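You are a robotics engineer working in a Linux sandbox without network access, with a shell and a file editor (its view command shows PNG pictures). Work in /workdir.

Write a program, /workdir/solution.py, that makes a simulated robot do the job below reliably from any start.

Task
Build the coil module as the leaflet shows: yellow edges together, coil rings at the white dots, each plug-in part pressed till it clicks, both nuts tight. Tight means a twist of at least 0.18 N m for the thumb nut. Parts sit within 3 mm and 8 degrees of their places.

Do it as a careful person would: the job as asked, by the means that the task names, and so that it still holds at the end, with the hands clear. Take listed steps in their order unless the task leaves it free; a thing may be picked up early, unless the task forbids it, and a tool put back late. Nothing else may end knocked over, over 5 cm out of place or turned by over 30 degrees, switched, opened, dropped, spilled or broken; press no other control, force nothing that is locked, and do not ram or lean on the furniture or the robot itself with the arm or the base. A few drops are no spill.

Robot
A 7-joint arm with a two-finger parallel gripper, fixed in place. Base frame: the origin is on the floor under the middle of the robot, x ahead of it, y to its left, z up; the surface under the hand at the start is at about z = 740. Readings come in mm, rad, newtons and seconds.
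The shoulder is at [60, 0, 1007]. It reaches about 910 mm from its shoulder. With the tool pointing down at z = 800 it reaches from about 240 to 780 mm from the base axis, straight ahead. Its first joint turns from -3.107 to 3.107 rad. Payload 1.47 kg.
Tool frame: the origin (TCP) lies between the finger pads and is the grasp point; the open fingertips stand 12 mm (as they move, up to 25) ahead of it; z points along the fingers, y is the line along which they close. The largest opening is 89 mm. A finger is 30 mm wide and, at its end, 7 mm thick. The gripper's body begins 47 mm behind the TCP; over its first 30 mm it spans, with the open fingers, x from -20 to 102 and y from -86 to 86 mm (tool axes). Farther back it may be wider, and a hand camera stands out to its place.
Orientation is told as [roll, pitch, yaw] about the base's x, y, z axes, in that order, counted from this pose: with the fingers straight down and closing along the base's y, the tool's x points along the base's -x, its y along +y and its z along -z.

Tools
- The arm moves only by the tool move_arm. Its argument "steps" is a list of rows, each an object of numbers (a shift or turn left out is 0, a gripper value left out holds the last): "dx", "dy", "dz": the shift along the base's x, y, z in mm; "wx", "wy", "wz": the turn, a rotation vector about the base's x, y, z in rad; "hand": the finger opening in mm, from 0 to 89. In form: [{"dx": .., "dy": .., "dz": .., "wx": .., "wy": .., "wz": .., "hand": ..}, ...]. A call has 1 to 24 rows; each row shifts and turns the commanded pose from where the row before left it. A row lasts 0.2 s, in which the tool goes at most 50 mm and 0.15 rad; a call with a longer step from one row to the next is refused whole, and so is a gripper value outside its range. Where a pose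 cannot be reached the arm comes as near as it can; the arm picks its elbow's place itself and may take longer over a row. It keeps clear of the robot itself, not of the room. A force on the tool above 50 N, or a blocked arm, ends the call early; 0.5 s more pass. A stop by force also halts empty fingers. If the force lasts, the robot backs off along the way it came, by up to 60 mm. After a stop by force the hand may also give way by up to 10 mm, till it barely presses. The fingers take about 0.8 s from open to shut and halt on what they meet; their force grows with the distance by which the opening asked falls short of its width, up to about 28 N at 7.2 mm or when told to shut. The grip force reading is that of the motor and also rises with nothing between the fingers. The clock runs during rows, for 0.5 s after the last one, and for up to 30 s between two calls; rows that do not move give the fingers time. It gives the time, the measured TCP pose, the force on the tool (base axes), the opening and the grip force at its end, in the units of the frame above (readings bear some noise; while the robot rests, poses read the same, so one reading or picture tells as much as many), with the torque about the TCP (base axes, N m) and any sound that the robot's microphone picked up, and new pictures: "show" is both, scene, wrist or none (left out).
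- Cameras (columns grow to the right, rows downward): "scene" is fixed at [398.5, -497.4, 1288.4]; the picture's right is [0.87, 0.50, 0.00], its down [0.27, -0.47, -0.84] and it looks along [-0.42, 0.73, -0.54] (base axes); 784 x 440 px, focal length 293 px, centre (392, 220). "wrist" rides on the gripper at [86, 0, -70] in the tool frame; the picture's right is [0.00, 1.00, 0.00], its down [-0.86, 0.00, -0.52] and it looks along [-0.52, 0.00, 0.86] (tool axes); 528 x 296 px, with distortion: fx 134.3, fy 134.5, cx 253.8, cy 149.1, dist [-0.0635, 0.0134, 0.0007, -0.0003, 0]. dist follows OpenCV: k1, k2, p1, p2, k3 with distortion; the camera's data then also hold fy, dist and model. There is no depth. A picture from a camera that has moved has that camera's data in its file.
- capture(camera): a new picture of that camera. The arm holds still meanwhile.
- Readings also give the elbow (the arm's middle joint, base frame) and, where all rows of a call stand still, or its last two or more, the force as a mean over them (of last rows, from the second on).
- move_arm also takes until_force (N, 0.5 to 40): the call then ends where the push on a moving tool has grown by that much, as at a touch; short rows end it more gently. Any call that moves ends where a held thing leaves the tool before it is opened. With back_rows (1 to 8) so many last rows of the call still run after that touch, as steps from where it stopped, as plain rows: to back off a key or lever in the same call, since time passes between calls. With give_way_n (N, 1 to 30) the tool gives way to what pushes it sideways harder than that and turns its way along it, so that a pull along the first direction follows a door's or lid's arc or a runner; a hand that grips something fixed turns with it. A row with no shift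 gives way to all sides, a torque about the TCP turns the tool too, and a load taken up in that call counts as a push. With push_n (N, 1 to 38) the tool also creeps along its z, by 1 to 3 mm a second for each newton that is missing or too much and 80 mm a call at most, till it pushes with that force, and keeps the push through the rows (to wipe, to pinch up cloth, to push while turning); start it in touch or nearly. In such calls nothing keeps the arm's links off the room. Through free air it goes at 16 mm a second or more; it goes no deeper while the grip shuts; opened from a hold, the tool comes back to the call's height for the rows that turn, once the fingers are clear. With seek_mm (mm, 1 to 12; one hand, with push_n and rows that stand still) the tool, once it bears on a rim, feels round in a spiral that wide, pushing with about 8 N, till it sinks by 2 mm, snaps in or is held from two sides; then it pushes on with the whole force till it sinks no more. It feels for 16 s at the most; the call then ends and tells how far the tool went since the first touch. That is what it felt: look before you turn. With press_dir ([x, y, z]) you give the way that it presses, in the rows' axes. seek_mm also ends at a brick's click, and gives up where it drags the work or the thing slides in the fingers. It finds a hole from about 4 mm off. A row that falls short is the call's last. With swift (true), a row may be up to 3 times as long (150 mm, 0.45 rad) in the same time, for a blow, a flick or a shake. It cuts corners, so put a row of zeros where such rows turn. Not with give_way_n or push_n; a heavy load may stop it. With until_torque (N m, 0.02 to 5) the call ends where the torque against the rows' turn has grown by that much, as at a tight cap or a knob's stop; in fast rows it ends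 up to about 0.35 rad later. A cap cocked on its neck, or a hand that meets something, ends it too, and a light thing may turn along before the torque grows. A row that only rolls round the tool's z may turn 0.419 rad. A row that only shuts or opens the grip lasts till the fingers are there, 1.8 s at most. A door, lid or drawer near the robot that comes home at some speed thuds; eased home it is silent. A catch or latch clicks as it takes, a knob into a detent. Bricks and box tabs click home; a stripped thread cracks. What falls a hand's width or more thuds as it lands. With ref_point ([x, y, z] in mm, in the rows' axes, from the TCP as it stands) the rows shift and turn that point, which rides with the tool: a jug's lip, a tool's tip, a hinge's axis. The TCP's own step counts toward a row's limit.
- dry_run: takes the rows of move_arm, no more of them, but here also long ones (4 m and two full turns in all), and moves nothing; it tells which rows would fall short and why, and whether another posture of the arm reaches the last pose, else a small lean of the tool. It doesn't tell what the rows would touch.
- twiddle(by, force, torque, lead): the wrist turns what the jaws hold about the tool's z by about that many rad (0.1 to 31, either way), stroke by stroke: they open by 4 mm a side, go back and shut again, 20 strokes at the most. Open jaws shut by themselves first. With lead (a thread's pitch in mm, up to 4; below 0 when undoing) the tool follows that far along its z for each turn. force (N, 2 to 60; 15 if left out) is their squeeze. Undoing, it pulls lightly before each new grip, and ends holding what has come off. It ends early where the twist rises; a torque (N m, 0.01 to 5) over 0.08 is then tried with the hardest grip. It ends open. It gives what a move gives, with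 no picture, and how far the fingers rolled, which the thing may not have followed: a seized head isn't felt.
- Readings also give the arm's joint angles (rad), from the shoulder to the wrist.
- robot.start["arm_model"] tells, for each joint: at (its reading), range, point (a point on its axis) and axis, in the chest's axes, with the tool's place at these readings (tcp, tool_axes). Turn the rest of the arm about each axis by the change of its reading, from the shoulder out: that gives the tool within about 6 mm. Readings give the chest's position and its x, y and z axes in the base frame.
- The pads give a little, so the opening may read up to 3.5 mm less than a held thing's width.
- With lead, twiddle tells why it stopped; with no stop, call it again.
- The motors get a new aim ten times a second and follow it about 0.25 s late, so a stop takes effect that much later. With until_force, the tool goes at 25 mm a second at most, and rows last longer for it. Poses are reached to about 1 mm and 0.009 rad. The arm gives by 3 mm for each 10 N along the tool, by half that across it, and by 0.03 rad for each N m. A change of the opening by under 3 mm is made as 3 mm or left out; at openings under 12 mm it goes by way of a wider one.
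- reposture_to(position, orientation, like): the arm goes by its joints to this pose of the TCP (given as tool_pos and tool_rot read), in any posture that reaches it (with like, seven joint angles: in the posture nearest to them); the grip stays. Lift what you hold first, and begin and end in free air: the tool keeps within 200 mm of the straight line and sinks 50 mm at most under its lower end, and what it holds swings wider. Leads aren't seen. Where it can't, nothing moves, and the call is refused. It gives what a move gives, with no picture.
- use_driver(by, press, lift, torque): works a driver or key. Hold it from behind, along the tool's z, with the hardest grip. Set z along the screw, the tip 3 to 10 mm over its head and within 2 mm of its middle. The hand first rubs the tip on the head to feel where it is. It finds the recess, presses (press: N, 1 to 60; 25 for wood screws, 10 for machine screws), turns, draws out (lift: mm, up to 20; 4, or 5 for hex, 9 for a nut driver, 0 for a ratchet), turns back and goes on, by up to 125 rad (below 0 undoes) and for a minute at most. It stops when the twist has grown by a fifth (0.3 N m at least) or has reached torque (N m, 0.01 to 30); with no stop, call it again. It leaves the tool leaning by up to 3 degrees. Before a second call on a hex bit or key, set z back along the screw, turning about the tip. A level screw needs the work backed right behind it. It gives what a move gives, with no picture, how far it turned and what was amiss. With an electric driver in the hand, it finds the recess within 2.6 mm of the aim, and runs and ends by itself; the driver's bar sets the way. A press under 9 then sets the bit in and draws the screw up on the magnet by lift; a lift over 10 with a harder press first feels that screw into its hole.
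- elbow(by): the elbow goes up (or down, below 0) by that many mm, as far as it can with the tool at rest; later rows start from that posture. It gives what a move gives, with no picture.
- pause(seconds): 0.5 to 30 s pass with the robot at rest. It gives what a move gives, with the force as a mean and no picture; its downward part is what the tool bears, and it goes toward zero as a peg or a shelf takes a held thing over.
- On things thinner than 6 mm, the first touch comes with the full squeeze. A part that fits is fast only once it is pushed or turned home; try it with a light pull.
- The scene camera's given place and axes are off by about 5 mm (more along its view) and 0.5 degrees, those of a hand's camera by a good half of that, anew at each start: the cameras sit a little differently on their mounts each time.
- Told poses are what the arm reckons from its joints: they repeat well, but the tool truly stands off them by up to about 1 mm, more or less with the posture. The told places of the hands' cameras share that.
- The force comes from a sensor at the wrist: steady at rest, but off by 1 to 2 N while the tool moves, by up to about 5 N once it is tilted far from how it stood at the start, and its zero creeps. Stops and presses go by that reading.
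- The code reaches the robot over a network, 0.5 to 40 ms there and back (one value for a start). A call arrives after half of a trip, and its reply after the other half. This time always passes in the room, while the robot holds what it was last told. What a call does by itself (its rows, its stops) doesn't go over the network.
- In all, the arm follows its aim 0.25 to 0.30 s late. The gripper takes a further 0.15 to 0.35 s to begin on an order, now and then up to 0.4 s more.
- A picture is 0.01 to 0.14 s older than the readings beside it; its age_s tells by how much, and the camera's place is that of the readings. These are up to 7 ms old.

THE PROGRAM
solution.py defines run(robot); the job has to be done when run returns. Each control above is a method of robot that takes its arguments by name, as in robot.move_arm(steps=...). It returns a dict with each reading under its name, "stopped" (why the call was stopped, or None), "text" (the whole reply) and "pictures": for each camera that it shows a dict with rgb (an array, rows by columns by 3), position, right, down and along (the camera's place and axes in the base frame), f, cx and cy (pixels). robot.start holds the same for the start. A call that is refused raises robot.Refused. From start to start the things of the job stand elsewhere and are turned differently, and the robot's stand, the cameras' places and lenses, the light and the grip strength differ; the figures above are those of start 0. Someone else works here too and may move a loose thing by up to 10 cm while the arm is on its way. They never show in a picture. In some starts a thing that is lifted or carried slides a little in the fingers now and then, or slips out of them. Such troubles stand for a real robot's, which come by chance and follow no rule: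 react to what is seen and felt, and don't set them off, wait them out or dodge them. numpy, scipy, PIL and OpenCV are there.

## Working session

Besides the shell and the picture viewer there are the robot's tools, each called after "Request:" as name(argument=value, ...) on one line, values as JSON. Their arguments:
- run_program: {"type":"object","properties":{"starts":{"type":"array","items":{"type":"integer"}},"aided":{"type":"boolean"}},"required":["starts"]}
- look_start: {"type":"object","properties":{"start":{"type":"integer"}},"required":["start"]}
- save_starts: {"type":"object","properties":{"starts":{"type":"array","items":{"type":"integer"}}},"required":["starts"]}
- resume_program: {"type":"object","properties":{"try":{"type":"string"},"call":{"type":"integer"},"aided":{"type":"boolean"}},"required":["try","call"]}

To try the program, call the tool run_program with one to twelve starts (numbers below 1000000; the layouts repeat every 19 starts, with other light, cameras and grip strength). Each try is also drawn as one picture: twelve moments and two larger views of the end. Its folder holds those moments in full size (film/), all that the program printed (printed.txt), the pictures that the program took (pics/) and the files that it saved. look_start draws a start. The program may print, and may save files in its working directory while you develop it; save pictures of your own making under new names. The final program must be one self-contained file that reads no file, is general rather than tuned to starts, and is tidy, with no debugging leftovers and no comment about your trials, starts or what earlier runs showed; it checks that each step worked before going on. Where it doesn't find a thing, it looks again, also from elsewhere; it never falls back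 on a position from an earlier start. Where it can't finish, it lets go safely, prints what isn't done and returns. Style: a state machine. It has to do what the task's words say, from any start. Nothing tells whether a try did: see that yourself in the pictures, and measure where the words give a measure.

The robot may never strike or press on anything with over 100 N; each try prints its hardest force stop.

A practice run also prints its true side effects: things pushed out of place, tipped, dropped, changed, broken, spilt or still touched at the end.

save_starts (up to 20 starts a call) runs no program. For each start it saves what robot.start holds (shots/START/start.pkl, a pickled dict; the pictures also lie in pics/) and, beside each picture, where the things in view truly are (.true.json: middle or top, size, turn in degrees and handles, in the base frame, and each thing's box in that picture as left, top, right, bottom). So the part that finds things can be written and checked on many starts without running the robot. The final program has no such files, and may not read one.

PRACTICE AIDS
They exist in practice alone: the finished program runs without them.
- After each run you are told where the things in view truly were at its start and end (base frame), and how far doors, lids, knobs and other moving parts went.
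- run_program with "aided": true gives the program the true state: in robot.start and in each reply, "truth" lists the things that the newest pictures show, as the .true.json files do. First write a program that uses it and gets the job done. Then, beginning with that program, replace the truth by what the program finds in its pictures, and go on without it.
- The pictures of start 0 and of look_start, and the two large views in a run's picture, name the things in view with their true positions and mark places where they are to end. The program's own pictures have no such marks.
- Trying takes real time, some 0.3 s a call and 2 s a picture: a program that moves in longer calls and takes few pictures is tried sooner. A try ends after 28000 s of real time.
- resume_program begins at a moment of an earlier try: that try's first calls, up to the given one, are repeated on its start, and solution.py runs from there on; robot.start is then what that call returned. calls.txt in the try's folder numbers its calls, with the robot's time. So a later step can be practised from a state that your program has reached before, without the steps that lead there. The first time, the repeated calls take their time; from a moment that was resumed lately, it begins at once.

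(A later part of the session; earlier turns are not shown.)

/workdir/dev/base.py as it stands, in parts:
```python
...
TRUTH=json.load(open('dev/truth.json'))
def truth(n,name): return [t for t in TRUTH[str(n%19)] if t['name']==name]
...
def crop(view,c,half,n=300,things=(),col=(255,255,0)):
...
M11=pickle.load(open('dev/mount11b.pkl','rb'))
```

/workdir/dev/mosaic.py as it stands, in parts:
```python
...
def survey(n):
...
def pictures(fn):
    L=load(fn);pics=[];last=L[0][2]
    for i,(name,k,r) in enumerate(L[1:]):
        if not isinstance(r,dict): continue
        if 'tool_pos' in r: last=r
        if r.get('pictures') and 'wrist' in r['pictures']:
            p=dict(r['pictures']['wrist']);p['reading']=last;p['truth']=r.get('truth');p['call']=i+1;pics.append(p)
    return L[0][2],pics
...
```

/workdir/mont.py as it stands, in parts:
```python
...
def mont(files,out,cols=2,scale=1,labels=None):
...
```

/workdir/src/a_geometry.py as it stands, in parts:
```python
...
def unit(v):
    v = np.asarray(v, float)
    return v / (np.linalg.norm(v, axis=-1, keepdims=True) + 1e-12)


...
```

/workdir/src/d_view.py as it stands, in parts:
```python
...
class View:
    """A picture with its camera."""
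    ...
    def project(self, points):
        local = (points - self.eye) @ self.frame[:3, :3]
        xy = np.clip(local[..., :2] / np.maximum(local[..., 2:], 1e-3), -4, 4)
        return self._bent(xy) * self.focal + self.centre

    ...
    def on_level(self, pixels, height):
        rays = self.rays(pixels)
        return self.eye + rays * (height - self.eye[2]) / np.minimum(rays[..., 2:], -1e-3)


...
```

```bash
cd /workdir && cat dev/survey1.py dev/mosaic.py dev/logs.py mont.py; ls runs v | head -120; ls runs/004_start0 runs/004_start0/pics | head -50
```

```text
class View:
    def __init__(self, picture, tool=None, gap=None):
        self.rgb = np.asarray(picture["rgb"])
        axes = np.array([picture["right"], picture["down"], picture["along"]]).T
        self.frame = pose(picture["position"], Rotation.from_matrix(axes).as_matrix())
        self.focal = np.array([picture["f"], picture.get("fy", picture["f"])])
        self.centre = np.array([picture["cx"], picture["cy"]])
        self.bend = np.array(picture.get("dist", np.zeros(5)), float)
    def project(self, points):
        local = (np.asarray(points, float) - self.frame[:3, 3]) @ self.frame[:3, :3]
        depth = local[..., 2]
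        xy = local[..., :2] / np.maximum(depth, 1e-3)[..., None]
        xy = np.clip(xy, -4, 4)
        k1, k2, p1, p2, k3 = self.bend
        x, y = xy[..., 0], xy[..., 1]
        r2 = x * x + y * y
        gain = 1 + r2 * (k1 + r2 * (k2 + r2 * k3))
        bent = np.stack([x * gain + 2 * p1 * x * y + p2 * (r2 + 2 * x * x), y * gain + p1 * (r2 + 2 * y * y) + 2 * p2 * x * y], -1)
        return bent * self.focal + self.centre
def find_bench(views):
    g=np.arange(-400,1300,6.);P=np.stack(list(np.meshgrid(g,g-300))+[np.full((len(g),len(g)),TABLE_Z)],-1)
    m=np.zeros(P.shape[:2],np.uint8)
    for v in views:
        hsv=cv2.cvtColor(cv2.GaussianBlur(v.rgb,(0,0),1),cv2.COLOR_RGB2HSV)
        b=((hsv[...,0]>95)&(hsv[...,0]<112)&(hsv[...,1]>60)&(hsv[...,2]>60)).astype(np.uint8)
        uv=v.project(P).astype(np.float32)
        m|=cv2.remap(b,uv[...,0],uv[...,1],cv2.INTER_NEAREST)
    m=cv2.morphologyEx(m,cv2.MORPH_OPEN,np.ones((3,3)))
    m=cv2.morphologyEx(m,cv2.MORPH_CLOSE,np.ones((9,9)))
    n,lab,st,_=cv2.connectedComponentsWithStats(m)
    pts=P[lab==1+np.argmax(st[1:,4])][:,:2]
    pts=pts[np.linalg.norm(pts,axis=1)<1000]
    az=np.radians(np.arange(-90,90,.5));D=np.c_[np.cos(az),np.sin(az)]
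    near=np.percentile(pts[::5]@D.T,0.3,axis=0)
    cnt=((pts[::5]@D.T)<near+30).sum(0)*(near>150)
    a=az[np.argmax(cnt)];e=near[np.argmax(cnt)]
    f=flat_pose(*(direction(a)*e)[:2],TABLE_Z,a-math.pi/2)
    loc=(pts-f[:2,3])@f[:2,:2];xs=loc[loc[:,1]<250,0]
    return f,np.percentile(xs,[.3,99.7])
class Arm:
    def __init__(s,robot):
        s.robot=robot;s.kin=Kinematics(robot.start);s.reading=robot.start
    @property
    def tool(s):
        return pose(s.reading['tool_pos'],Rotation.from_euler('xyz',s.reading['tool_rot']).as_matrix()@np.diag([-1.,1,-1]))
    @property
    def joints(s): return np.array(s.reading['joint angles'])
    def follow(s,poses,hand=None,rest=1,step=48,**k):
        rows=[];a=s.tool
        for b in poses:
            d=difference(b,a);n=max(1,math.ceil(max(np.linalg.norm(d[:3])/step,np.linalg.norm(d[3:])/.145)))
            rows+=[dict(zip(('dx','dy','dz','wx','wy','wz'),(d/n).tolist())) for _ in range(n)];a=b
        if hand is not None: rows[0]['hand']=hand
        rows+=[{} for _ in range(rest)]
        for i in range(0,len(rows),24):
            s.reading=s.robot.move_arm(steps=rows[i:i+24],**k)
            if s.reading['stopped']:
                if 'until_force' not in k: print('STOP',s.reading['stopped'])
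                return False
        e=gap_between(s.tool,poses[-1])
        if e[0]>3 or e[1]>.03: print('short',e,s.reading['text'])
        return True
    def travel(s,goal,**k):
        q1=s.kin.solve(goal);q0=s.joints
        if q1 is None: print('unreachable',goal[:3,3]);return False
        n=3
        while True:
            ps=[s.kin.forward(q0+(q1-q0)*t) for t in np.linspace(0,1,n+1)]
            zs=np.linspace(s.tool[2,3],goal[2,3],n+1)
            for p,z in zip(ps,zs): p[2,3]=max(p[2,3],z)
            ds=np.array([gap_between(a,b) for a,b in zip(ps,ps[1:])])
            if ds[:,0].max()<46 and ds[:,1].max()<.14: break
            n+=1
        r=s.follow(ps[1:-1]+[goal],**k)
        if np.abs(s.joints-q1).max()>.3: print('drift',s.joints[2],end=' ')
        return r
    def snap(s):
        return s.robot.capture(camera='wrist')
import sys,glob,numpy as np,cv2
sys.path.insert(0,'dev');sys.path.insert(0,'.')
from logs import load
from cam import *
from PIL import Image
def survey(n):
    fn=[f for f in glob.glob('runs/0*_start%d/log.pkl'%n) if f.split('/')[1][:3] in('008','009','010')][0]
    L=load(fn);pics=[];truth={}
    last=L[0][2]
    for name,k,r in L[1:]:
        if name=='capture':
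            p=dict(r['pictures']['wrist']);p['reading']=last;p['truth']=r.get('truth');pics.append(p)
        elif isinstance(r,dict): last=r
    return L[0][2],pics
if False:
    st,pics=survey(0)
    print(len(pics),pics[0].keys())
    print(pics[0]['truth'][:3])
    for p in pics: print(np.round(p['position']),np.round(p['along'],2))

def mosaic(n,res=1.0,z=748):
    st,pics=survey(n)
    a=np.array(pics[5]['position'])-pics[0]['position'];a[2]=0;ex=a/np.linalg.norm(a);ey=np.cross([0,0,1],ex)
    o=np.mean([p['position'] for p in pics],0);o[2]=z
    o=o-ey*50
    xs=np.arange(-620,620,res);ys=-np.arange(-300,260,res)
    P=o+xs[None,:,None]*ex+ys[:,None,None]*ey
    best=np.full(P.shape[:2],1e9);out=np.zeros(P.shape,np.uint8)
    for p in pics:
        uv=project(p,P).astype(np.float32)
        d=np.linalg.norm(P-p['position'],axis=-1)
        ok=(uv[...,0]>0)&(uv[...,0]<527)&(uv[...,1]>0)&(uv[...,1]<295)&((P-p['position'])@p['along']>50)
        ok&=~((uv[...,1]>140)&(np.abs(uv[...,0]-254)<130))
        m=ok&(d<best)
        im=cv2.remap(p['rgb'],uv[...,0],uv[...,1],cv2.INTER_CUBIC)
        out[m]=im[m];best[m]=d[m]
    return out

def pictures(fn):
    L=load(fn);pics=[];last=L[0][2]
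    for i,(name,k,r) in enumerate(L[1:]):
        if not isinstance(r,dict): continue
        if 'tool_pos' in r: last=r
        if r.get('pictures') and 'wrist' in r['pictures']:
            p=dict(r['pictures']['wrist']);p['reading']=last;p['truth']=r.get('truth');p['call']=i+1;pics.append(p)
    return L[0][2],pics
def zoom(p,c,half=28,n=200,up=(0,0,1)):
    """virtual pinhole view centred on c"""
    c=np.array(c,float);d=c-p['position'];d/=np.linalg.norm(d)
    ex=np.array(p['right'])-d*(d@p['right']);ex/=np.linalg.norm(ex);ey=np.cross(ex,d)
    return rectify(p,c,ex,ey,2*half,2*half,2*half/n)
import pickle
def load(fn):
    out=[]
    with open(fn,'rb') as f:
        while True:
            try: out.append(pickle.load(f))
            except EOFError: break
    return out
import sys
from PIL import Image, ImageDraw
def mont(files,out,cols=2,scale=1,labels=None):
    ims=[Image.open(f).convert('RGB') if isinstance(f,str) else Image.fromarray(f) for f in files]
    ims=[i.resize((int(i.width*scale),int(i.height*scale)),Image.BICUBIC) for i in ims]
    w=max(i.width for i in ims);h=max(i.height for i in ims)
    rows=(len(ims)+cols-1)//cols
    M=Image.new('RGB',(w*cols,h*rows))
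    for k,i in enumerate(ims):
        M.paste(i,((k%cols)*w,(k//cols)*h))
        l=labels[k] if labels else (files[k] if isinstance(files[k],str) else str(k))
        ImageDraw.Draw(M).text(((k%cols)*w+3,(k//cols)*h+3),str(l)[-40:],fill=(255,255,0))
    M.save(out)
if __name__=='__main__':
    mont(sys.argv[4:],sys.argv[1],int(sys.argv[2]),float(sys.argv[3]))
runs:
002_start1
003_start0
004_start0
005_start0
006_start0
007_start0
007_start1
007_start2
007_start3
007_start4
007_start5
007_start6
007_start7
008_start7
009_start0
009_start1
009_start2
009_start3
009_start4
009_start5
009_start6
009_start8
009_start9
010_start10
010_start11
010_start12
010_start13
010_start14
010_start15
010_start16
010_start17
010_start18
011_start11
012_start11
013_start11
014_start11

v:
a.png
a0.png
a1.png
a2.png
a3.png
a4.png
a5.png
a6.png
a7.png
b.png
m0.png
m1.png
m2.png
m3.png
m4.png
s0.png
runs/004_start0:
calls.txt
film
film.png
pics
printed.txt
shots.pkl
solution.py

runs/004_start0/pics:
000_scene.json
000_scene.png
000_wrist.json
000_wrist.png
003_wrist.json
003_wrist.png
006_wrist.json
006_wrist.png
008_wrist.json
008_wrist.png
010_wrist.json
010_wrist.png
012_wrist.json
012_wrist.png
015_wrist.json
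015_wrist.png
017_wrist.json
017_wrist.png
019_wrist.json
019_wrist.png
021_wrist.json
021_wrist.png
024_wrist.json
024_wrist.png
026_wrist.json
026_wrist.png
028_wrist.json
028_wrist.png
```

View /workdir/start0/pics/000_scene.png

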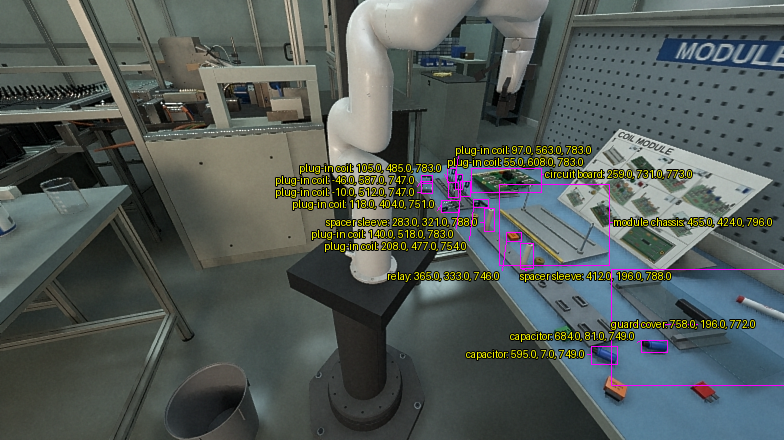

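```bash
cd /workdir && export OMP_NUM_THREADS=1 && python - <<'E'
import glob
from mont import mont
fs=sorted(glob.glob('runs/004_start0/pics/*wrist.png'))
mont(fs[1:],'v/a.png',4,0.6)
E
```

```text
(no output)
```

View /workdir/v/a.png

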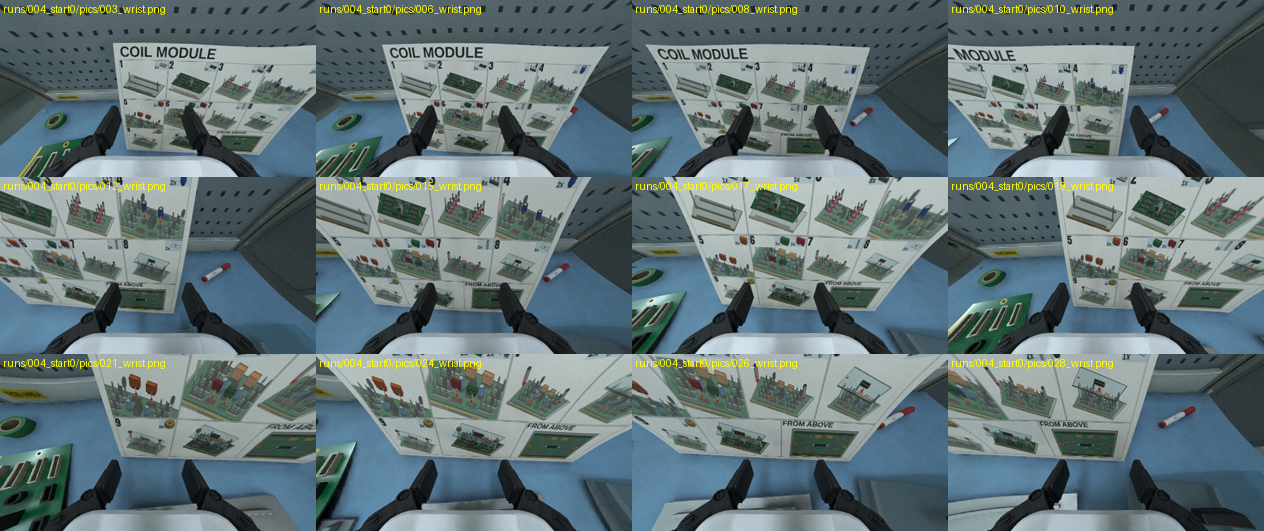

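```bash
cd /workdir && export OMP_NUM_THREADS=1 && python - <<'E'
import cv2,numpy as np
a=cv2.imread('runs/004_start0/pics/024_wrist.png');b=cv2.imread('runs/004_start0/pics/026_wrist.png')
c1=cv2.resize(a[0:175,110:330],None,fx=4,fy=4,interpolation=cv2.INTER_CUBIC)
c2=cv2.resize(b[0:175,230:420],None,fx=4,fy=4,interpolation=cv2.INTER_CUBIC)
cv2.imwrite('v/a.png',np.hstack([c1,c2]))
E
```

```text
(no output)
```

View /workdir/v/a.png

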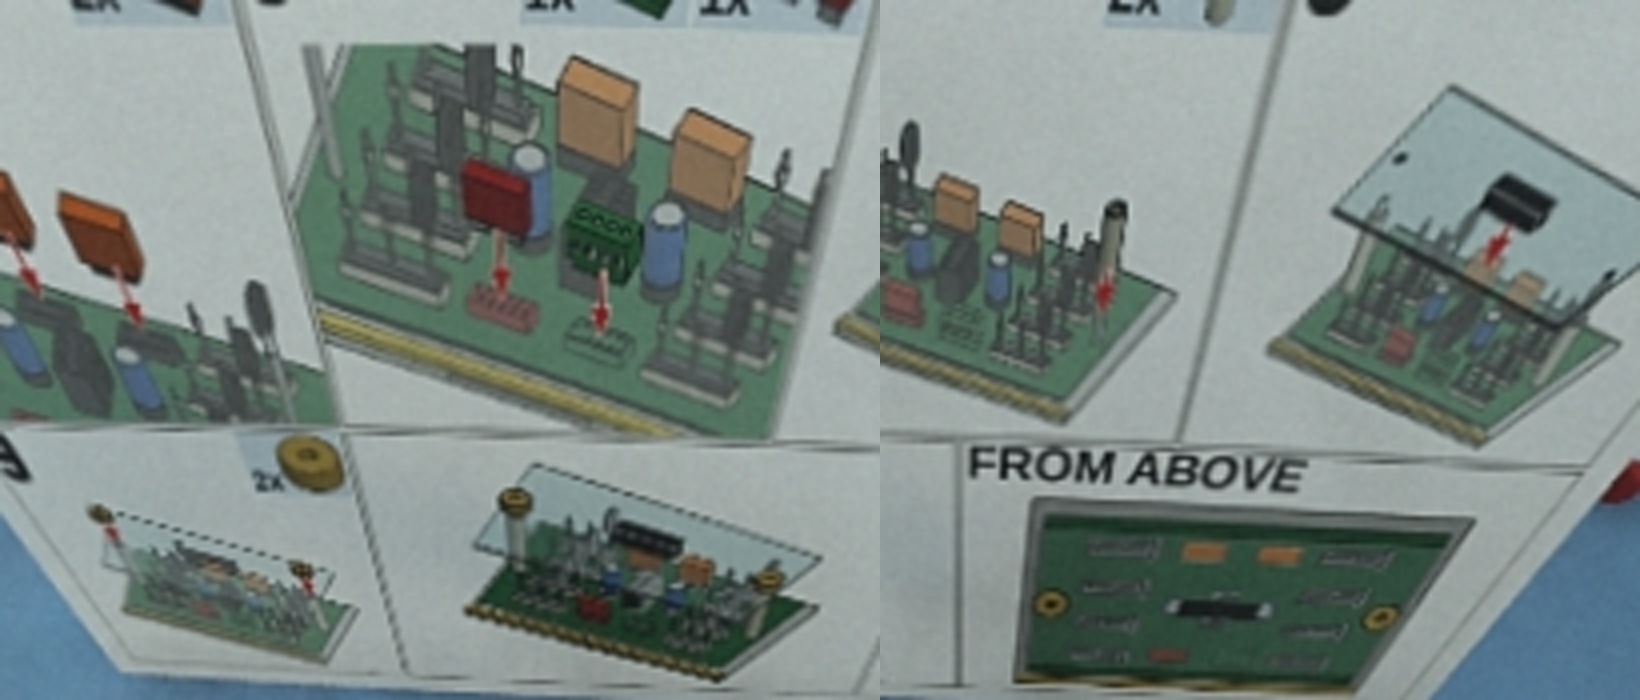

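```bash
cd /workdir && export OMP_NUM_THREADS=1 && python - <<'E'
exec(open('dev/base.py').read())
st,pics=survey(12)
for p in pics: print(np.round(p['position']),np.round(p['along'],2))
mont([pics[i]['rgb'] for i in (0,1,2,4,6,8,10,11,5)],'v/a.png',3,1,labels=[0,1,2,4,6,8,10,11,5])
E
sed -n 1,200p runs/010_start12/solution.py | tail -32
```

```text
[ 22. 649. 958.] [ 0.04 -0.52 -0.85]
[155. 518. 959.] [-0.1  -0.5  -0.86]
[285. 388. 960.] [-0.26 -0.45 -0.86]
[417. 256. 959.] [-0.42 -0.31 -0.85]
[548. 124. 959.] [-0.5  -0.12 -0.86]
[680.  -6. 958.] [-0.52  0.   -0.85]
[821. 134. 982.] [-0.24 -0.04 -0.97]
[689. 266. 981.] [-0.22 -0.09 -0.97]
[559. 397. 982.] [-0.19 -0.15 -0.97]
[428. 529. 981.] [-0.14 -0.2  -0.97]
[295. 660. 981.] [-0.08 -0.23 -0.97]
[164. 791. 981.] [-0.03 -0.24 -0.97]
    def solve(self, tool, near=None, spare=4.0):
        """The easiest posture for a tool pose (or the one nearest to `near`), or None."""
        options = self.postures(tool, spare)
        if not len(options):
            return None
        if near is None:
            return min(options, key=self.awkwardness)
        return min(options, key=lambda joints: np.abs(joints - near).max())


class View:
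    def __init__(self, picture, tool=None, gap=None):
        self.rgb = np.asarray(picture["rgb"])
        axes = np.array([picture["right"], picture["down"], picture["along"]]).T
        self.frame = pose(picture["position"], Rotation.from_matrix(axes).as_matrix())
        self.focal = np.array([picture["f"], picture.get("fy", picture["f"])])
        self.centre = np.array([picture["cx"], picture["cy"]])
        self.bend = np.array(picture.get("dist", np.zeros(5)), float)
    def project(self, points):
        local = (np.asarray(points, float) - self.frame[:3, 3]) @ self.frame[:3, :3]
        depth = local[..., 2]
        xy = local[..., :2] / np.maximum(depth, 1e-3)[..., None]
        xy = np.clip(xy, -4, 4)
        k1, k2, p1, p2, k3 = self.bend
        x, y = xy[..., 0], xy[..., 1]
        r2 = x * x + y * y
        gain = 1 + r2 * (k1 + r2 * (k2 + r2 * k3))
        bent = np.stack([x * gain + 2 * p1 * x * y + p2 * (r2 + 2 * x * x), y * gain + p1 * (r2 + 2 * y * y) + 2 * p2 * x * y], -1)
        return bent * self.focal + self.centre
def find_bench(views):
    g=np.arange(-400,1300,6.);P=np.stack(list(np.meshgrid(g,g-300))+[np.full((len(g),len(g)),TABLE_Z)],-1)
    m=np.zeros(P.shape[:2],np.uint8)
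```

View /workdir/v/a.png

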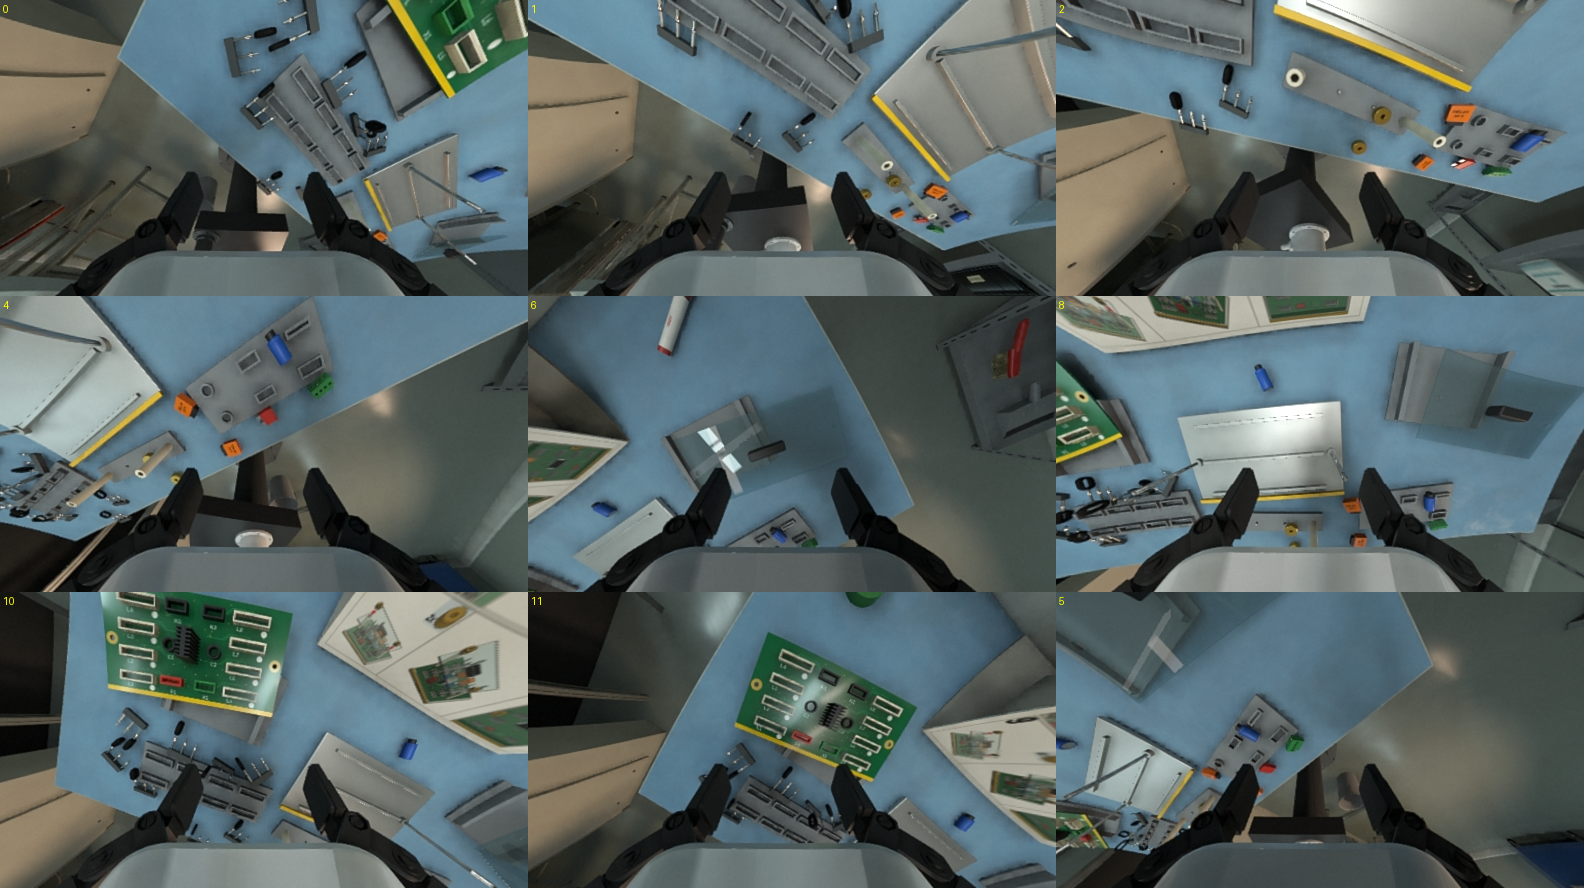

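```bash
cd /workdir && export OMP_NUM_THREADS=1 && python - <<'E'
exec(open('dev/base.py').read())
print(sorted({t['name'] for n in range(19) for t in TRUTH[str(n)]}))
print(TRUTH['0'][0]);print(TRUTH['0'][-1])
for n in range(19):
    ch=truth(n,'module chassis')[0]
    print(n,[(t['name'][:6],t['at'] if 'at' in t else [v for k,v in t.items() if k in('middle','top')][0],t.get('turn')) for t in TRUTH[str(n)] if t['name'] not in('plug-in coil','capacitor','relay','spacer sleeve')]) if n<2 else None
st,pics=survey(3)
print(pics[0].keys(), st.keys())
E
```

```text
['capacitor', 'circuit board', 'guard cover', 'module chassis', 'plug-in coil', 'relay', 'spacer sleeve']
{'name': 'module chassis', 'centre': [455.0, 424.0, 796.0], 'size': [290.0, 174.0, 113.0], 'yaw': -43.0, 'tilt': 0, 'foot_top_z': [740.0, 853.0]}
{'name': 'relay', 'centre': [365.0, 333.0, 746.0], 'size': [29.0, 13.0, 34.0], 'yaw': -49.0, 'tilt': 90, 'foot_top_z': [740.0, 753.0]}Traceback (most recent call last):
  File "<stdin>", line 6, in <module>
IndexError: list index out of range
```

```bash
cd /workdir && export OMP_NUM_THREADS=1 && python - <<'E'
exec(open('dev/base.py').read())
print({t['name']:t['size'] for n in range(19) for t in TRUTH[str(n)]})
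print(sorted({t['foot_top_z'][0] for n in range(19) for t in TRUTH[str(n)] if 'chassis' in t['name']}))
for k in ('plug-in coil','relay','capacitor','circuit board','guard cover','spacer sleeve'):
    print(k,sorted(t['tilt'] for n in range(19) for t in truth(n,k)))
# table colours per view
for n in range(19):
    st,pics=survey(n);T=[]
    for p in pics:
        im=p['rgb'].astype(np.float32)[:240];s=im.sum(2)+1
        m=(im[...,2]>1.25*im[...,0])&(im[...,2]<2.1*im[...,0])&(im[...,1]>1.1*im[...,0])&(s>150)
        T.append(np.median(im[m],0))
    T=np.array(T);c=T/T[:,1:2]
    print(n,np.median(c,0),c.std(0)[[0,2]],T[:,1].min(),T[:,1].max())
E
```

```text
{'module chassis': [290.0, 174.0, 113.0], 'circuit board': [270.0, 150.0, 34.0], 'spacer sleeve': [15.0, 14.0, 76.0], 'guard cover': [274.0, 130.0, 26.0], 'plug-in coil': [46.0, 17.0, 67.0], 'capacitor': [18.0, 18.0, 39.0], 'relay': [29.0, 13.0, 34.0]}
[740.0]
plug-in coil [0, 0, 0, 0, 0, 0, 0, 0, 0, 0, 0, 0, 0, 0, 0, 0, 0, 0, 0, 0, 0, 0, 0, 0, 0, 0, 0, 0, 0, 0, 0, 0, 0, 0, 0, 0, 0, 0, 0, 0, 0, 0, 0, 0, 0, 0, 0, 0, 0, 0, 0, 0, 0, 0, 0, 0, 0, 0, 0, 0, 0, 0, 0, 0, 0, 71, 71, 71, 71, 71, 74, 75, 75, 75, 75, 75, 75, 75, 76, 76, 78, 78, 79, 82, 83, 83, 83, 83, 83, 84, 84, 84, 84, 84, 84, 84, 84, 84, 84, 84, 84, 84, 84, 84, 84, 84, 84, 84, 84, 84, 84, 84, 84, 84, 84, 84, 84, 84, 84, 84, 84, 84, 84, 84, 84, 85, 85, 85, 86, 88, 88, 90, 95, 95, 95, 95, 95, 96, 96, 96, 96, 96, 96, 96, 97, 97, 97, 97, 97, 98, 98, 99]
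relay [90, 90, 90, 90, 90, 90, 90, 90, 90, 90, 90, 90, 90, 90, 90, 90, 90, 90, 107]
capacitor [90, 90, 90, 90, 90, 90, 90, 90, 90, 90, 90, 90, 90, 90, 90, 90, 90, 90, 90, 90, 90, 90, 90, 90, 90, 90, 90, 90, 90, 90, 90, 90, 90, 90, 90, 90, 90, 90]
circuit board [0, 0, 0, 0, 0, 0, 0, 0, 0, 0, 0, 0, 5, 6, 6, 6, 6, 6, 10]
guard cover [0, 0, 0, 0, 0, 0, 0, 0, 0, 0, 0, 0, 1, 6, 6, 7, 7, 7, 15]
spacer sleeve [0, 0, 0, 0, 0, 0, 0, 0, 0, 0, 0, 0, 0, 0, 0, 0, 0, 0, 0, 0, 0, 0, 0, 0, 0, 0, 0, 0, 0, 0, 0, 0, 0, 0, 0, 0, 0, 0]
0 [0.7  1.   1.21] [0.01 0.01] 108.0 135.0
1 [0.71 1.   1.16] [0.01 0.01] 86.0 120.0
2 [0.75 1.   1.13] [0.01 0.01] 117.0 161.0
3 [0.75 1.   1.11] [0.01 0.01] 132.0 171.0
4 [0.69 1.   1.2 ] [0.01 0.01] 100.0 141.0
5 [0.71 1.   1.19] [0.01 0.01] 119.0 150.0
6 [0.7  1.   1.16] [0.01 0.01] 99.0 132.0
7 [0.74 1.   1.18] [0.01 0.01] 101.0 126.0
8 [0.73 1.   1.18] [0.01 0.01] 110.0 151.0
9 [0.75 1.   1.13] [0.01 0.01] 121.0 142.0
10 [0.74 1.   1.14] [0.01 0.01] 134.0 163.0
11 [0.71 1.   1.19] [0.01 0.01] 157.0 196.0
12 [0.74 1.   1.14] [0.01 0.01] 109.0 138.0
13 [0.74 1.   1.11] [0.01 0.01] 140.0 161.0
14 [0.72 1.   1.15] [0.01 0.01] 132.0 162.0
15 [0.72 1.   1.16] [0.01 0.01] 135.0 163.0
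16 [0.66 1.   1.17] [0.02 0.05] 84.0 129.0
17 [0.71 1.   1.19] [0.   0.01] 93.0 132.0
18 [0.72 1.   1.16] [0.01 0.  ] 98.0 128.0
```

```bash
cd /workdir && export OMP_NUM_THREADS=1 && cat > dev/benches.py <<'E'
def bench_of(n):
    st,pics=survey(n)
    a=np.array(pics[5]['position'])-pics[0]['position'];a[2]=0;ex=unit(a);ey=np.cross(Z,ex)
    return st,pics,ex,ey
E
python - <<'E'
exec(open('dev/base.py').read());exec(open('dev/benches.py').read())
A=np.zeros((500,600,3),np.uint8);B=np.zeros((500,600,3),np.uint8)
HA=np.zeros((500,600));SA=np.zeros((500,600,3));HB=np.zeros((500,600));SB=np.zeros((500,600,3))
for n in range(19):
    st,pics,ex,ey=bench_of(n)
    o=np.mean([p['position'] for p in pics[:6]],0)
    for p in pics[:6]:
        v=View(p);im=cv2.GaussianBlur(v.image,(0,0),.6)[:240];s=im.sum(2)+1
        m=(im[...,2]>1.25*im[...,0])&(im[...,2]<2.1*im[...,0])&(im[...,1]>1.1*im[...,0])&(s>150)
        t=np.median(im[m],0);N=im/t*(.72,1,1.16)
        u,w=np.meshgrid(np.arange(528),np.arange(240));P=v.on_level(np.stack([u,w],-1),750)-o
        g=np.abs(cv2.Laplacian(im,-1)).sum(2)
        ok=(np.abs(P@ex)<520)&(P@ey>-60)&(P@ey<170)&(w<170)&(g<25)
        c=N[ok]+.04;S=c.sum(1)
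        U=(c[:,0]-c[:,2])/S;V=(c[:,1]*2-c[:,0]-c[:,2])/S;L=np.log(c.max(1))
        i,j=np.clip(250-V*300,0,499).astype(int),np.clip(300+U*350,0,599).astype(int)
        np.add.at(HA,(i,j),1);np.add.at(SA,(i,j),im[ok])
        i=np.clip(150-L*100,0,499).astype(int);k=np.abs(V)<.15
        np.add.at(HB,(i[k],j[k]),1);np.add.at(SB,(i[k],j[k]),im[ok][k])
out=[]
for H,S,f,o in((HA,SA,300,250),(HB,SB,100,150)):
    I=np.where(H[...,None]>1,S/np.maximum(H,1)[...,None],255).astype(np.uint8).copy()
    for k in range(-8,9,2):
        cv2.line(I,(int(300+k*35),0),(int(300+k*35),499),(200,200,200));cv2.putText(I,'%.1f'%(k/10),(int(300+k*35),12),0,.4,(0,0,0))
    for k in np.arange(-4,2,.2 if f==300 else .5):
        cv2.line(I,(0,int(o-k*f)),(599,int(o-k*f)),(200,200,200));cv2.putText(I,'%.1f'%k,(0,int(o-k*f)),0,.4,(0,0,0))
    out.append(I)
mont(out,'v/a.png',2,1)
E
```

```text
(no output)
```

View /workdir/v/a.png

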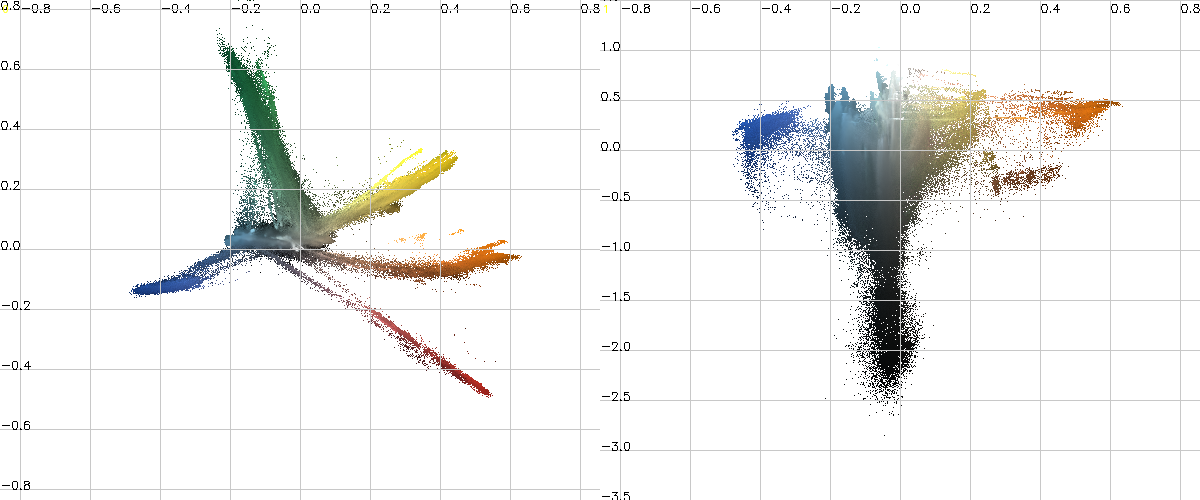

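```bash
cd /workdir && cat dev/bundle.py && cat dev/fit_ch.py | head -40
```

```text
from base import *
def bundle(groups,make,params,free,reaches=(4,3,2,2,1.5,1.2,1.2),verbose=True,fit_mount=True,fit_lens=False):
    """groups: list of dict(views, things=[[key,frame,spread6]], mount); make(params)->{key:Shape}"""
    names=list(free)
    for it,reach in enumerate(reaches):
        shapes=make(params);alts=[make({**params,k:params[k]+0.01}) for k in names]
        nl=3 if fit_lens else 0
        off=len(names)+nl;idx=[]
        for g in groups: idx.append(off);off+=6+6*len(g['things'])
        H=np.eye(off)*1e-6;b=np.zeros(off);res={}
        H[:len(names),:len(names)]+=np.eye(len(names))*0.3
        for g,o in zip(groups,idx):
            sp=np.array([3,3,3,.006,.006,.006]) if fit_mount else np.full(6,1e-6)
            H[o:o+6,o:o+6]+=np.diag(.3/sp**2)
            if fit_mount: b[o:o+6]+=.3/sp**2*difference(np.eye(4),g['mount'])
            for k,t in enumerate(g['things']):
                key,frame,spread=t[:3];s=o+6+6*k
                H[s:s+6,s:s+6]+=np.diag(1/np.array(spread,float)**2)
                for v in (t[3] if len(t)>3 else g['views']):
                    v.frame=v.told@g['mount']
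                    e=Edges(shapes[key],frame,v,reach)
                    if len(e.points)<5: continue
                    J=np.zeros((len(e.points),len(names)+nl+12))
                    for j,a in enumerate(alts):
                        ed=shapes[key].edges[e.edge];dc=(a[key].corners-shapes[key].corners)*100
                        dp=dc[ed[:,0]]*(1-e.share[:,None])+dc[ed[:,1]]*e.share[:,None]
                        J[:,j]=((dp@frame[:3,:3].T)*e.slopes).sum(1)
                    if nl: J[:,len(names):len(names)+3]=np.c_[e.normals,(e.normals*(e.pixels-v.centre)).sum(1)/134]
                    r=e.rows(v.eye);Rt=v.told[:3,:3]
                    J[:,-12:-6]=-np.c_[r[:,:3]@Rt,r[:,3:]@Rt];J[:,-6:]=e.rows(frame[:3,3])
                    ii=np.r_[np.arange(len(names)+nl),o+np.arange(6),s+np.arange(6)]
                    H[np.ix_(ii,ii)]+=J.T@(J*e.weights[:,None]);b[ii]+=J.T@(e.weights*e.misses)
                    res.setdefault(key,[]).append(np.c_[e.misses,e.contrast])
        x=np.linalg.solve(H,b)*(1.3 if it<len(reaches)-1 else 1)
        for j,k in enumerate(names): params[k]+=x[j]
        for g,o in zip(groups,idx):
            g['mount']=nudged(g['mount'],x[o:o+6])
            for k,t in enumerate(g['things']): t[1]=nudged(t[1],x[o+6+6*k:o+12+6*k])
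            for v in g['views']:
                v.frame=v.told@g['mount']
                if nl: v.centre=v.centre+x[len(names):len(names)+2];v.focal=v.focal+x[len(names)+2]
    if verbose:
        print({k:round(float(params[k]),2) for k in names})
        for k,r in res.items():
            r=np.concatenate(r);print(k,len(r),'median miss %.2f'%np.median(np.abs(r[r[:,1]>.5,0])),'support %.2f'%np.mean(r[:,1]*(np.abs(r[:,0])<.8)))
    return params
from bundle import *
import fit_big,fit_rest
PB=pickle.load(open('dev/big.pkl','rb'))[0]
P=dict(Cw=288,Cb=86,Cf=87,Ch=7,Cs=8,Csh=14,Csw=288,sx=124,sy=0,sd=6,sh=113,cod=14,coh=7,ry=60,rw=8,rl=220,rh=6,Vw=274,Vd=130,Vhw=58,Vhd=13,Vh=26,Vx=124,Vhole=8,
 Tw=196,Td=89,Tx=72,Ty=25,Tad=19,Taid=13,Th=7,Tkw=29,Tkd=14,Tkiw=23,Tkid=8,Tfw=31,Tfd=8,Tfiw=25,Tfid=2.5,Txw=33,Txd=15,Txiw=27,Txid=9.5,Tx2=72,Tx0=0)
def make(p):
    g=type('o',(),p)
    C=[(box((g.Cw,g.Cb+g.Cf-g.Cs,g.Ch),0,(0,(g.Cb-g.Cf+g.Cs)/2)),'m'),(box((g.Csw,g.Cs,g.Csh),0,(0,-g.Cf+g.Cs/2)),'y')]
    for s in(-1,1): C+=[(drum(g.sd,g.sh-g.Ch,g.Ch,(s*g.sx,g.sy),8),'m'),(drum(g.cod,g.coh,g.Ch,(s*g.sx,g.sy),12),'m')]
    for s in (-1,0,1): C+=[(box((g.rl,g.rw,g.rh),g.Ch,(0,g.sy+s*g.ry)),'m')]
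    def sock(w,d,h,iw,id_,at): return [(box((w,d,h),10,at),'s'),(box((iw,id_,.05),10+h,at),'s')]
    T=[(box((g.Tw,g.Td,10)),'g')]
    for s in(-1,1): T+=[(drum(g.Tad,g.Th,10,(-g.Tx,s*g.Ty)),'g'),(drum(g.Taid,.05,10+g.Th,(-g.Tx,s*g.Ty)),'g')]+sock(g.Tkw,g.Tkd,g.Th,g.Tkiw,g.Tkid,(g.Tx0,s*g.Ty))
    T+=sock(g.Tfw,g.Tfd,g.Th,g.Tfiw,g.Tfid,(g.Tx2,g.Ty))+sock(g.Txw,g.Txd,g.Th,g.Txiw,g.Txid,(g.Tx2,-g.Ty))
    return dict(chassis=Shape(*C),tray=Shape(*T),board=BOARD,cover=Shape((box((g.Vw,g.Vd,3)),'c'),(box((g.Vhw,g.Vhd,g.Vh-3),3),'d'),*[(drum(g.Vhole,.05,3,(s*g.Vx,0),8),'c') for s in(-1,1)]))
BOARD=fit_big.make(PB)['board']
mount=pickle.load(open('dev/mount11.pkl','rb'))
st,pics=pictures('runs/012_start11/log.pkl');V=[rough_mask(View(p,mount)) for p in pics]
fl=[9,9,1e-3,1e-5,1e-5,.1]
g=dict(views=V,mount=mount,things=[['chassis',flat_pose(414,403,740,np.radians(-42.5)),fl,V[:9]],['board',flat_pose(206,648,759,np.radians(-52)),[9,9,9,.1,.1,.1],V[9:12]],['cover',flat_pose(670,173,754,np.radians(44)),[9,9,9,.1,.1,.1],V[12:15]],['tray',flat_pose(498,79,740,np.radians(-45)),fl,V[15:]]])
_,gs=pickle.load(open('dev/big.pkl','rb'));g0=gs[-1];V0=g0['views'];g0['things'][1][3]=V0[18:21]+[V0[i] for i in (14,15,28)]
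g0['things']+=[['tray',flat_pose(534,114.7,740,np.radians(-45)),fl,V0[21:26]],['cover',flat_pose(758,195.5,759,np.radians(135)),fl,V0[28:31]]]
bundle([g,g0],make,P,[],reaches=(5,4,3,3),fit_mount=False)
bundle([g,g0],make,P,[k for k in P if k not in('Vh',)],reaches=(3,2,2,2,1.5,1.5,1.5,1.2,1.2,1.2))
S=make(P);ims=[]
for gg in (g,g0):
    print(difference(gg['mount'],np.eye(4))*[1,1,1,57,57,57])
    for k,f,_,vs in gg['things']: print(k,f[:3,3],np.degrees(heading(f[:3,0])),f[:3,2])
t=g['things']
mont([crop(V[0],t[0][1][:3,3],170,780,[(S['chassis'],t[0][1])]),crop(V[15],t[3][1][:3,3],110,780,[(S['tray'],t[3][1])])],'v/a.png',2)
pickle.dump(g['mount'],open('dev/mount11b.pkl','wb'))
```

```bash
cd /workdir && export OMP_NUM_THREADS=1 && python - <<'E'
exec(open('dev/base.py').read())
st,P=pictures('runs/011_start11/log.pkl');st2,Q=pictures('runs/012_start11/log.pkl');st3,R=pictures('runs/014_start11/log.pkl')
ims=[]
V=[View(p,M11) for p in P+Q+R]
def best(c,k=2):
    c=np.array(c,float);o=[]
    for v in V:
        u=v.project(c)
        if 30<u[0]<500 and 20<u[1]<165 and (c-v.eye)@v.frame[:3,2]>0: o.append((np.linalg.norm(v.eye-c),v))
    o.sort(key=lambda a:a[0]);return [v for d,v in o[:k]]
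for c,h in(((146,358,748),50),((229,393,748),50),((400,185,749),30),((240,228,748),30),((369,201,790),60)):
    ims+=[crop(v,c,h,260) for v in best(c)]
mont(ims,'v/a.png',5,1)
E
```

```text
(no output)
```

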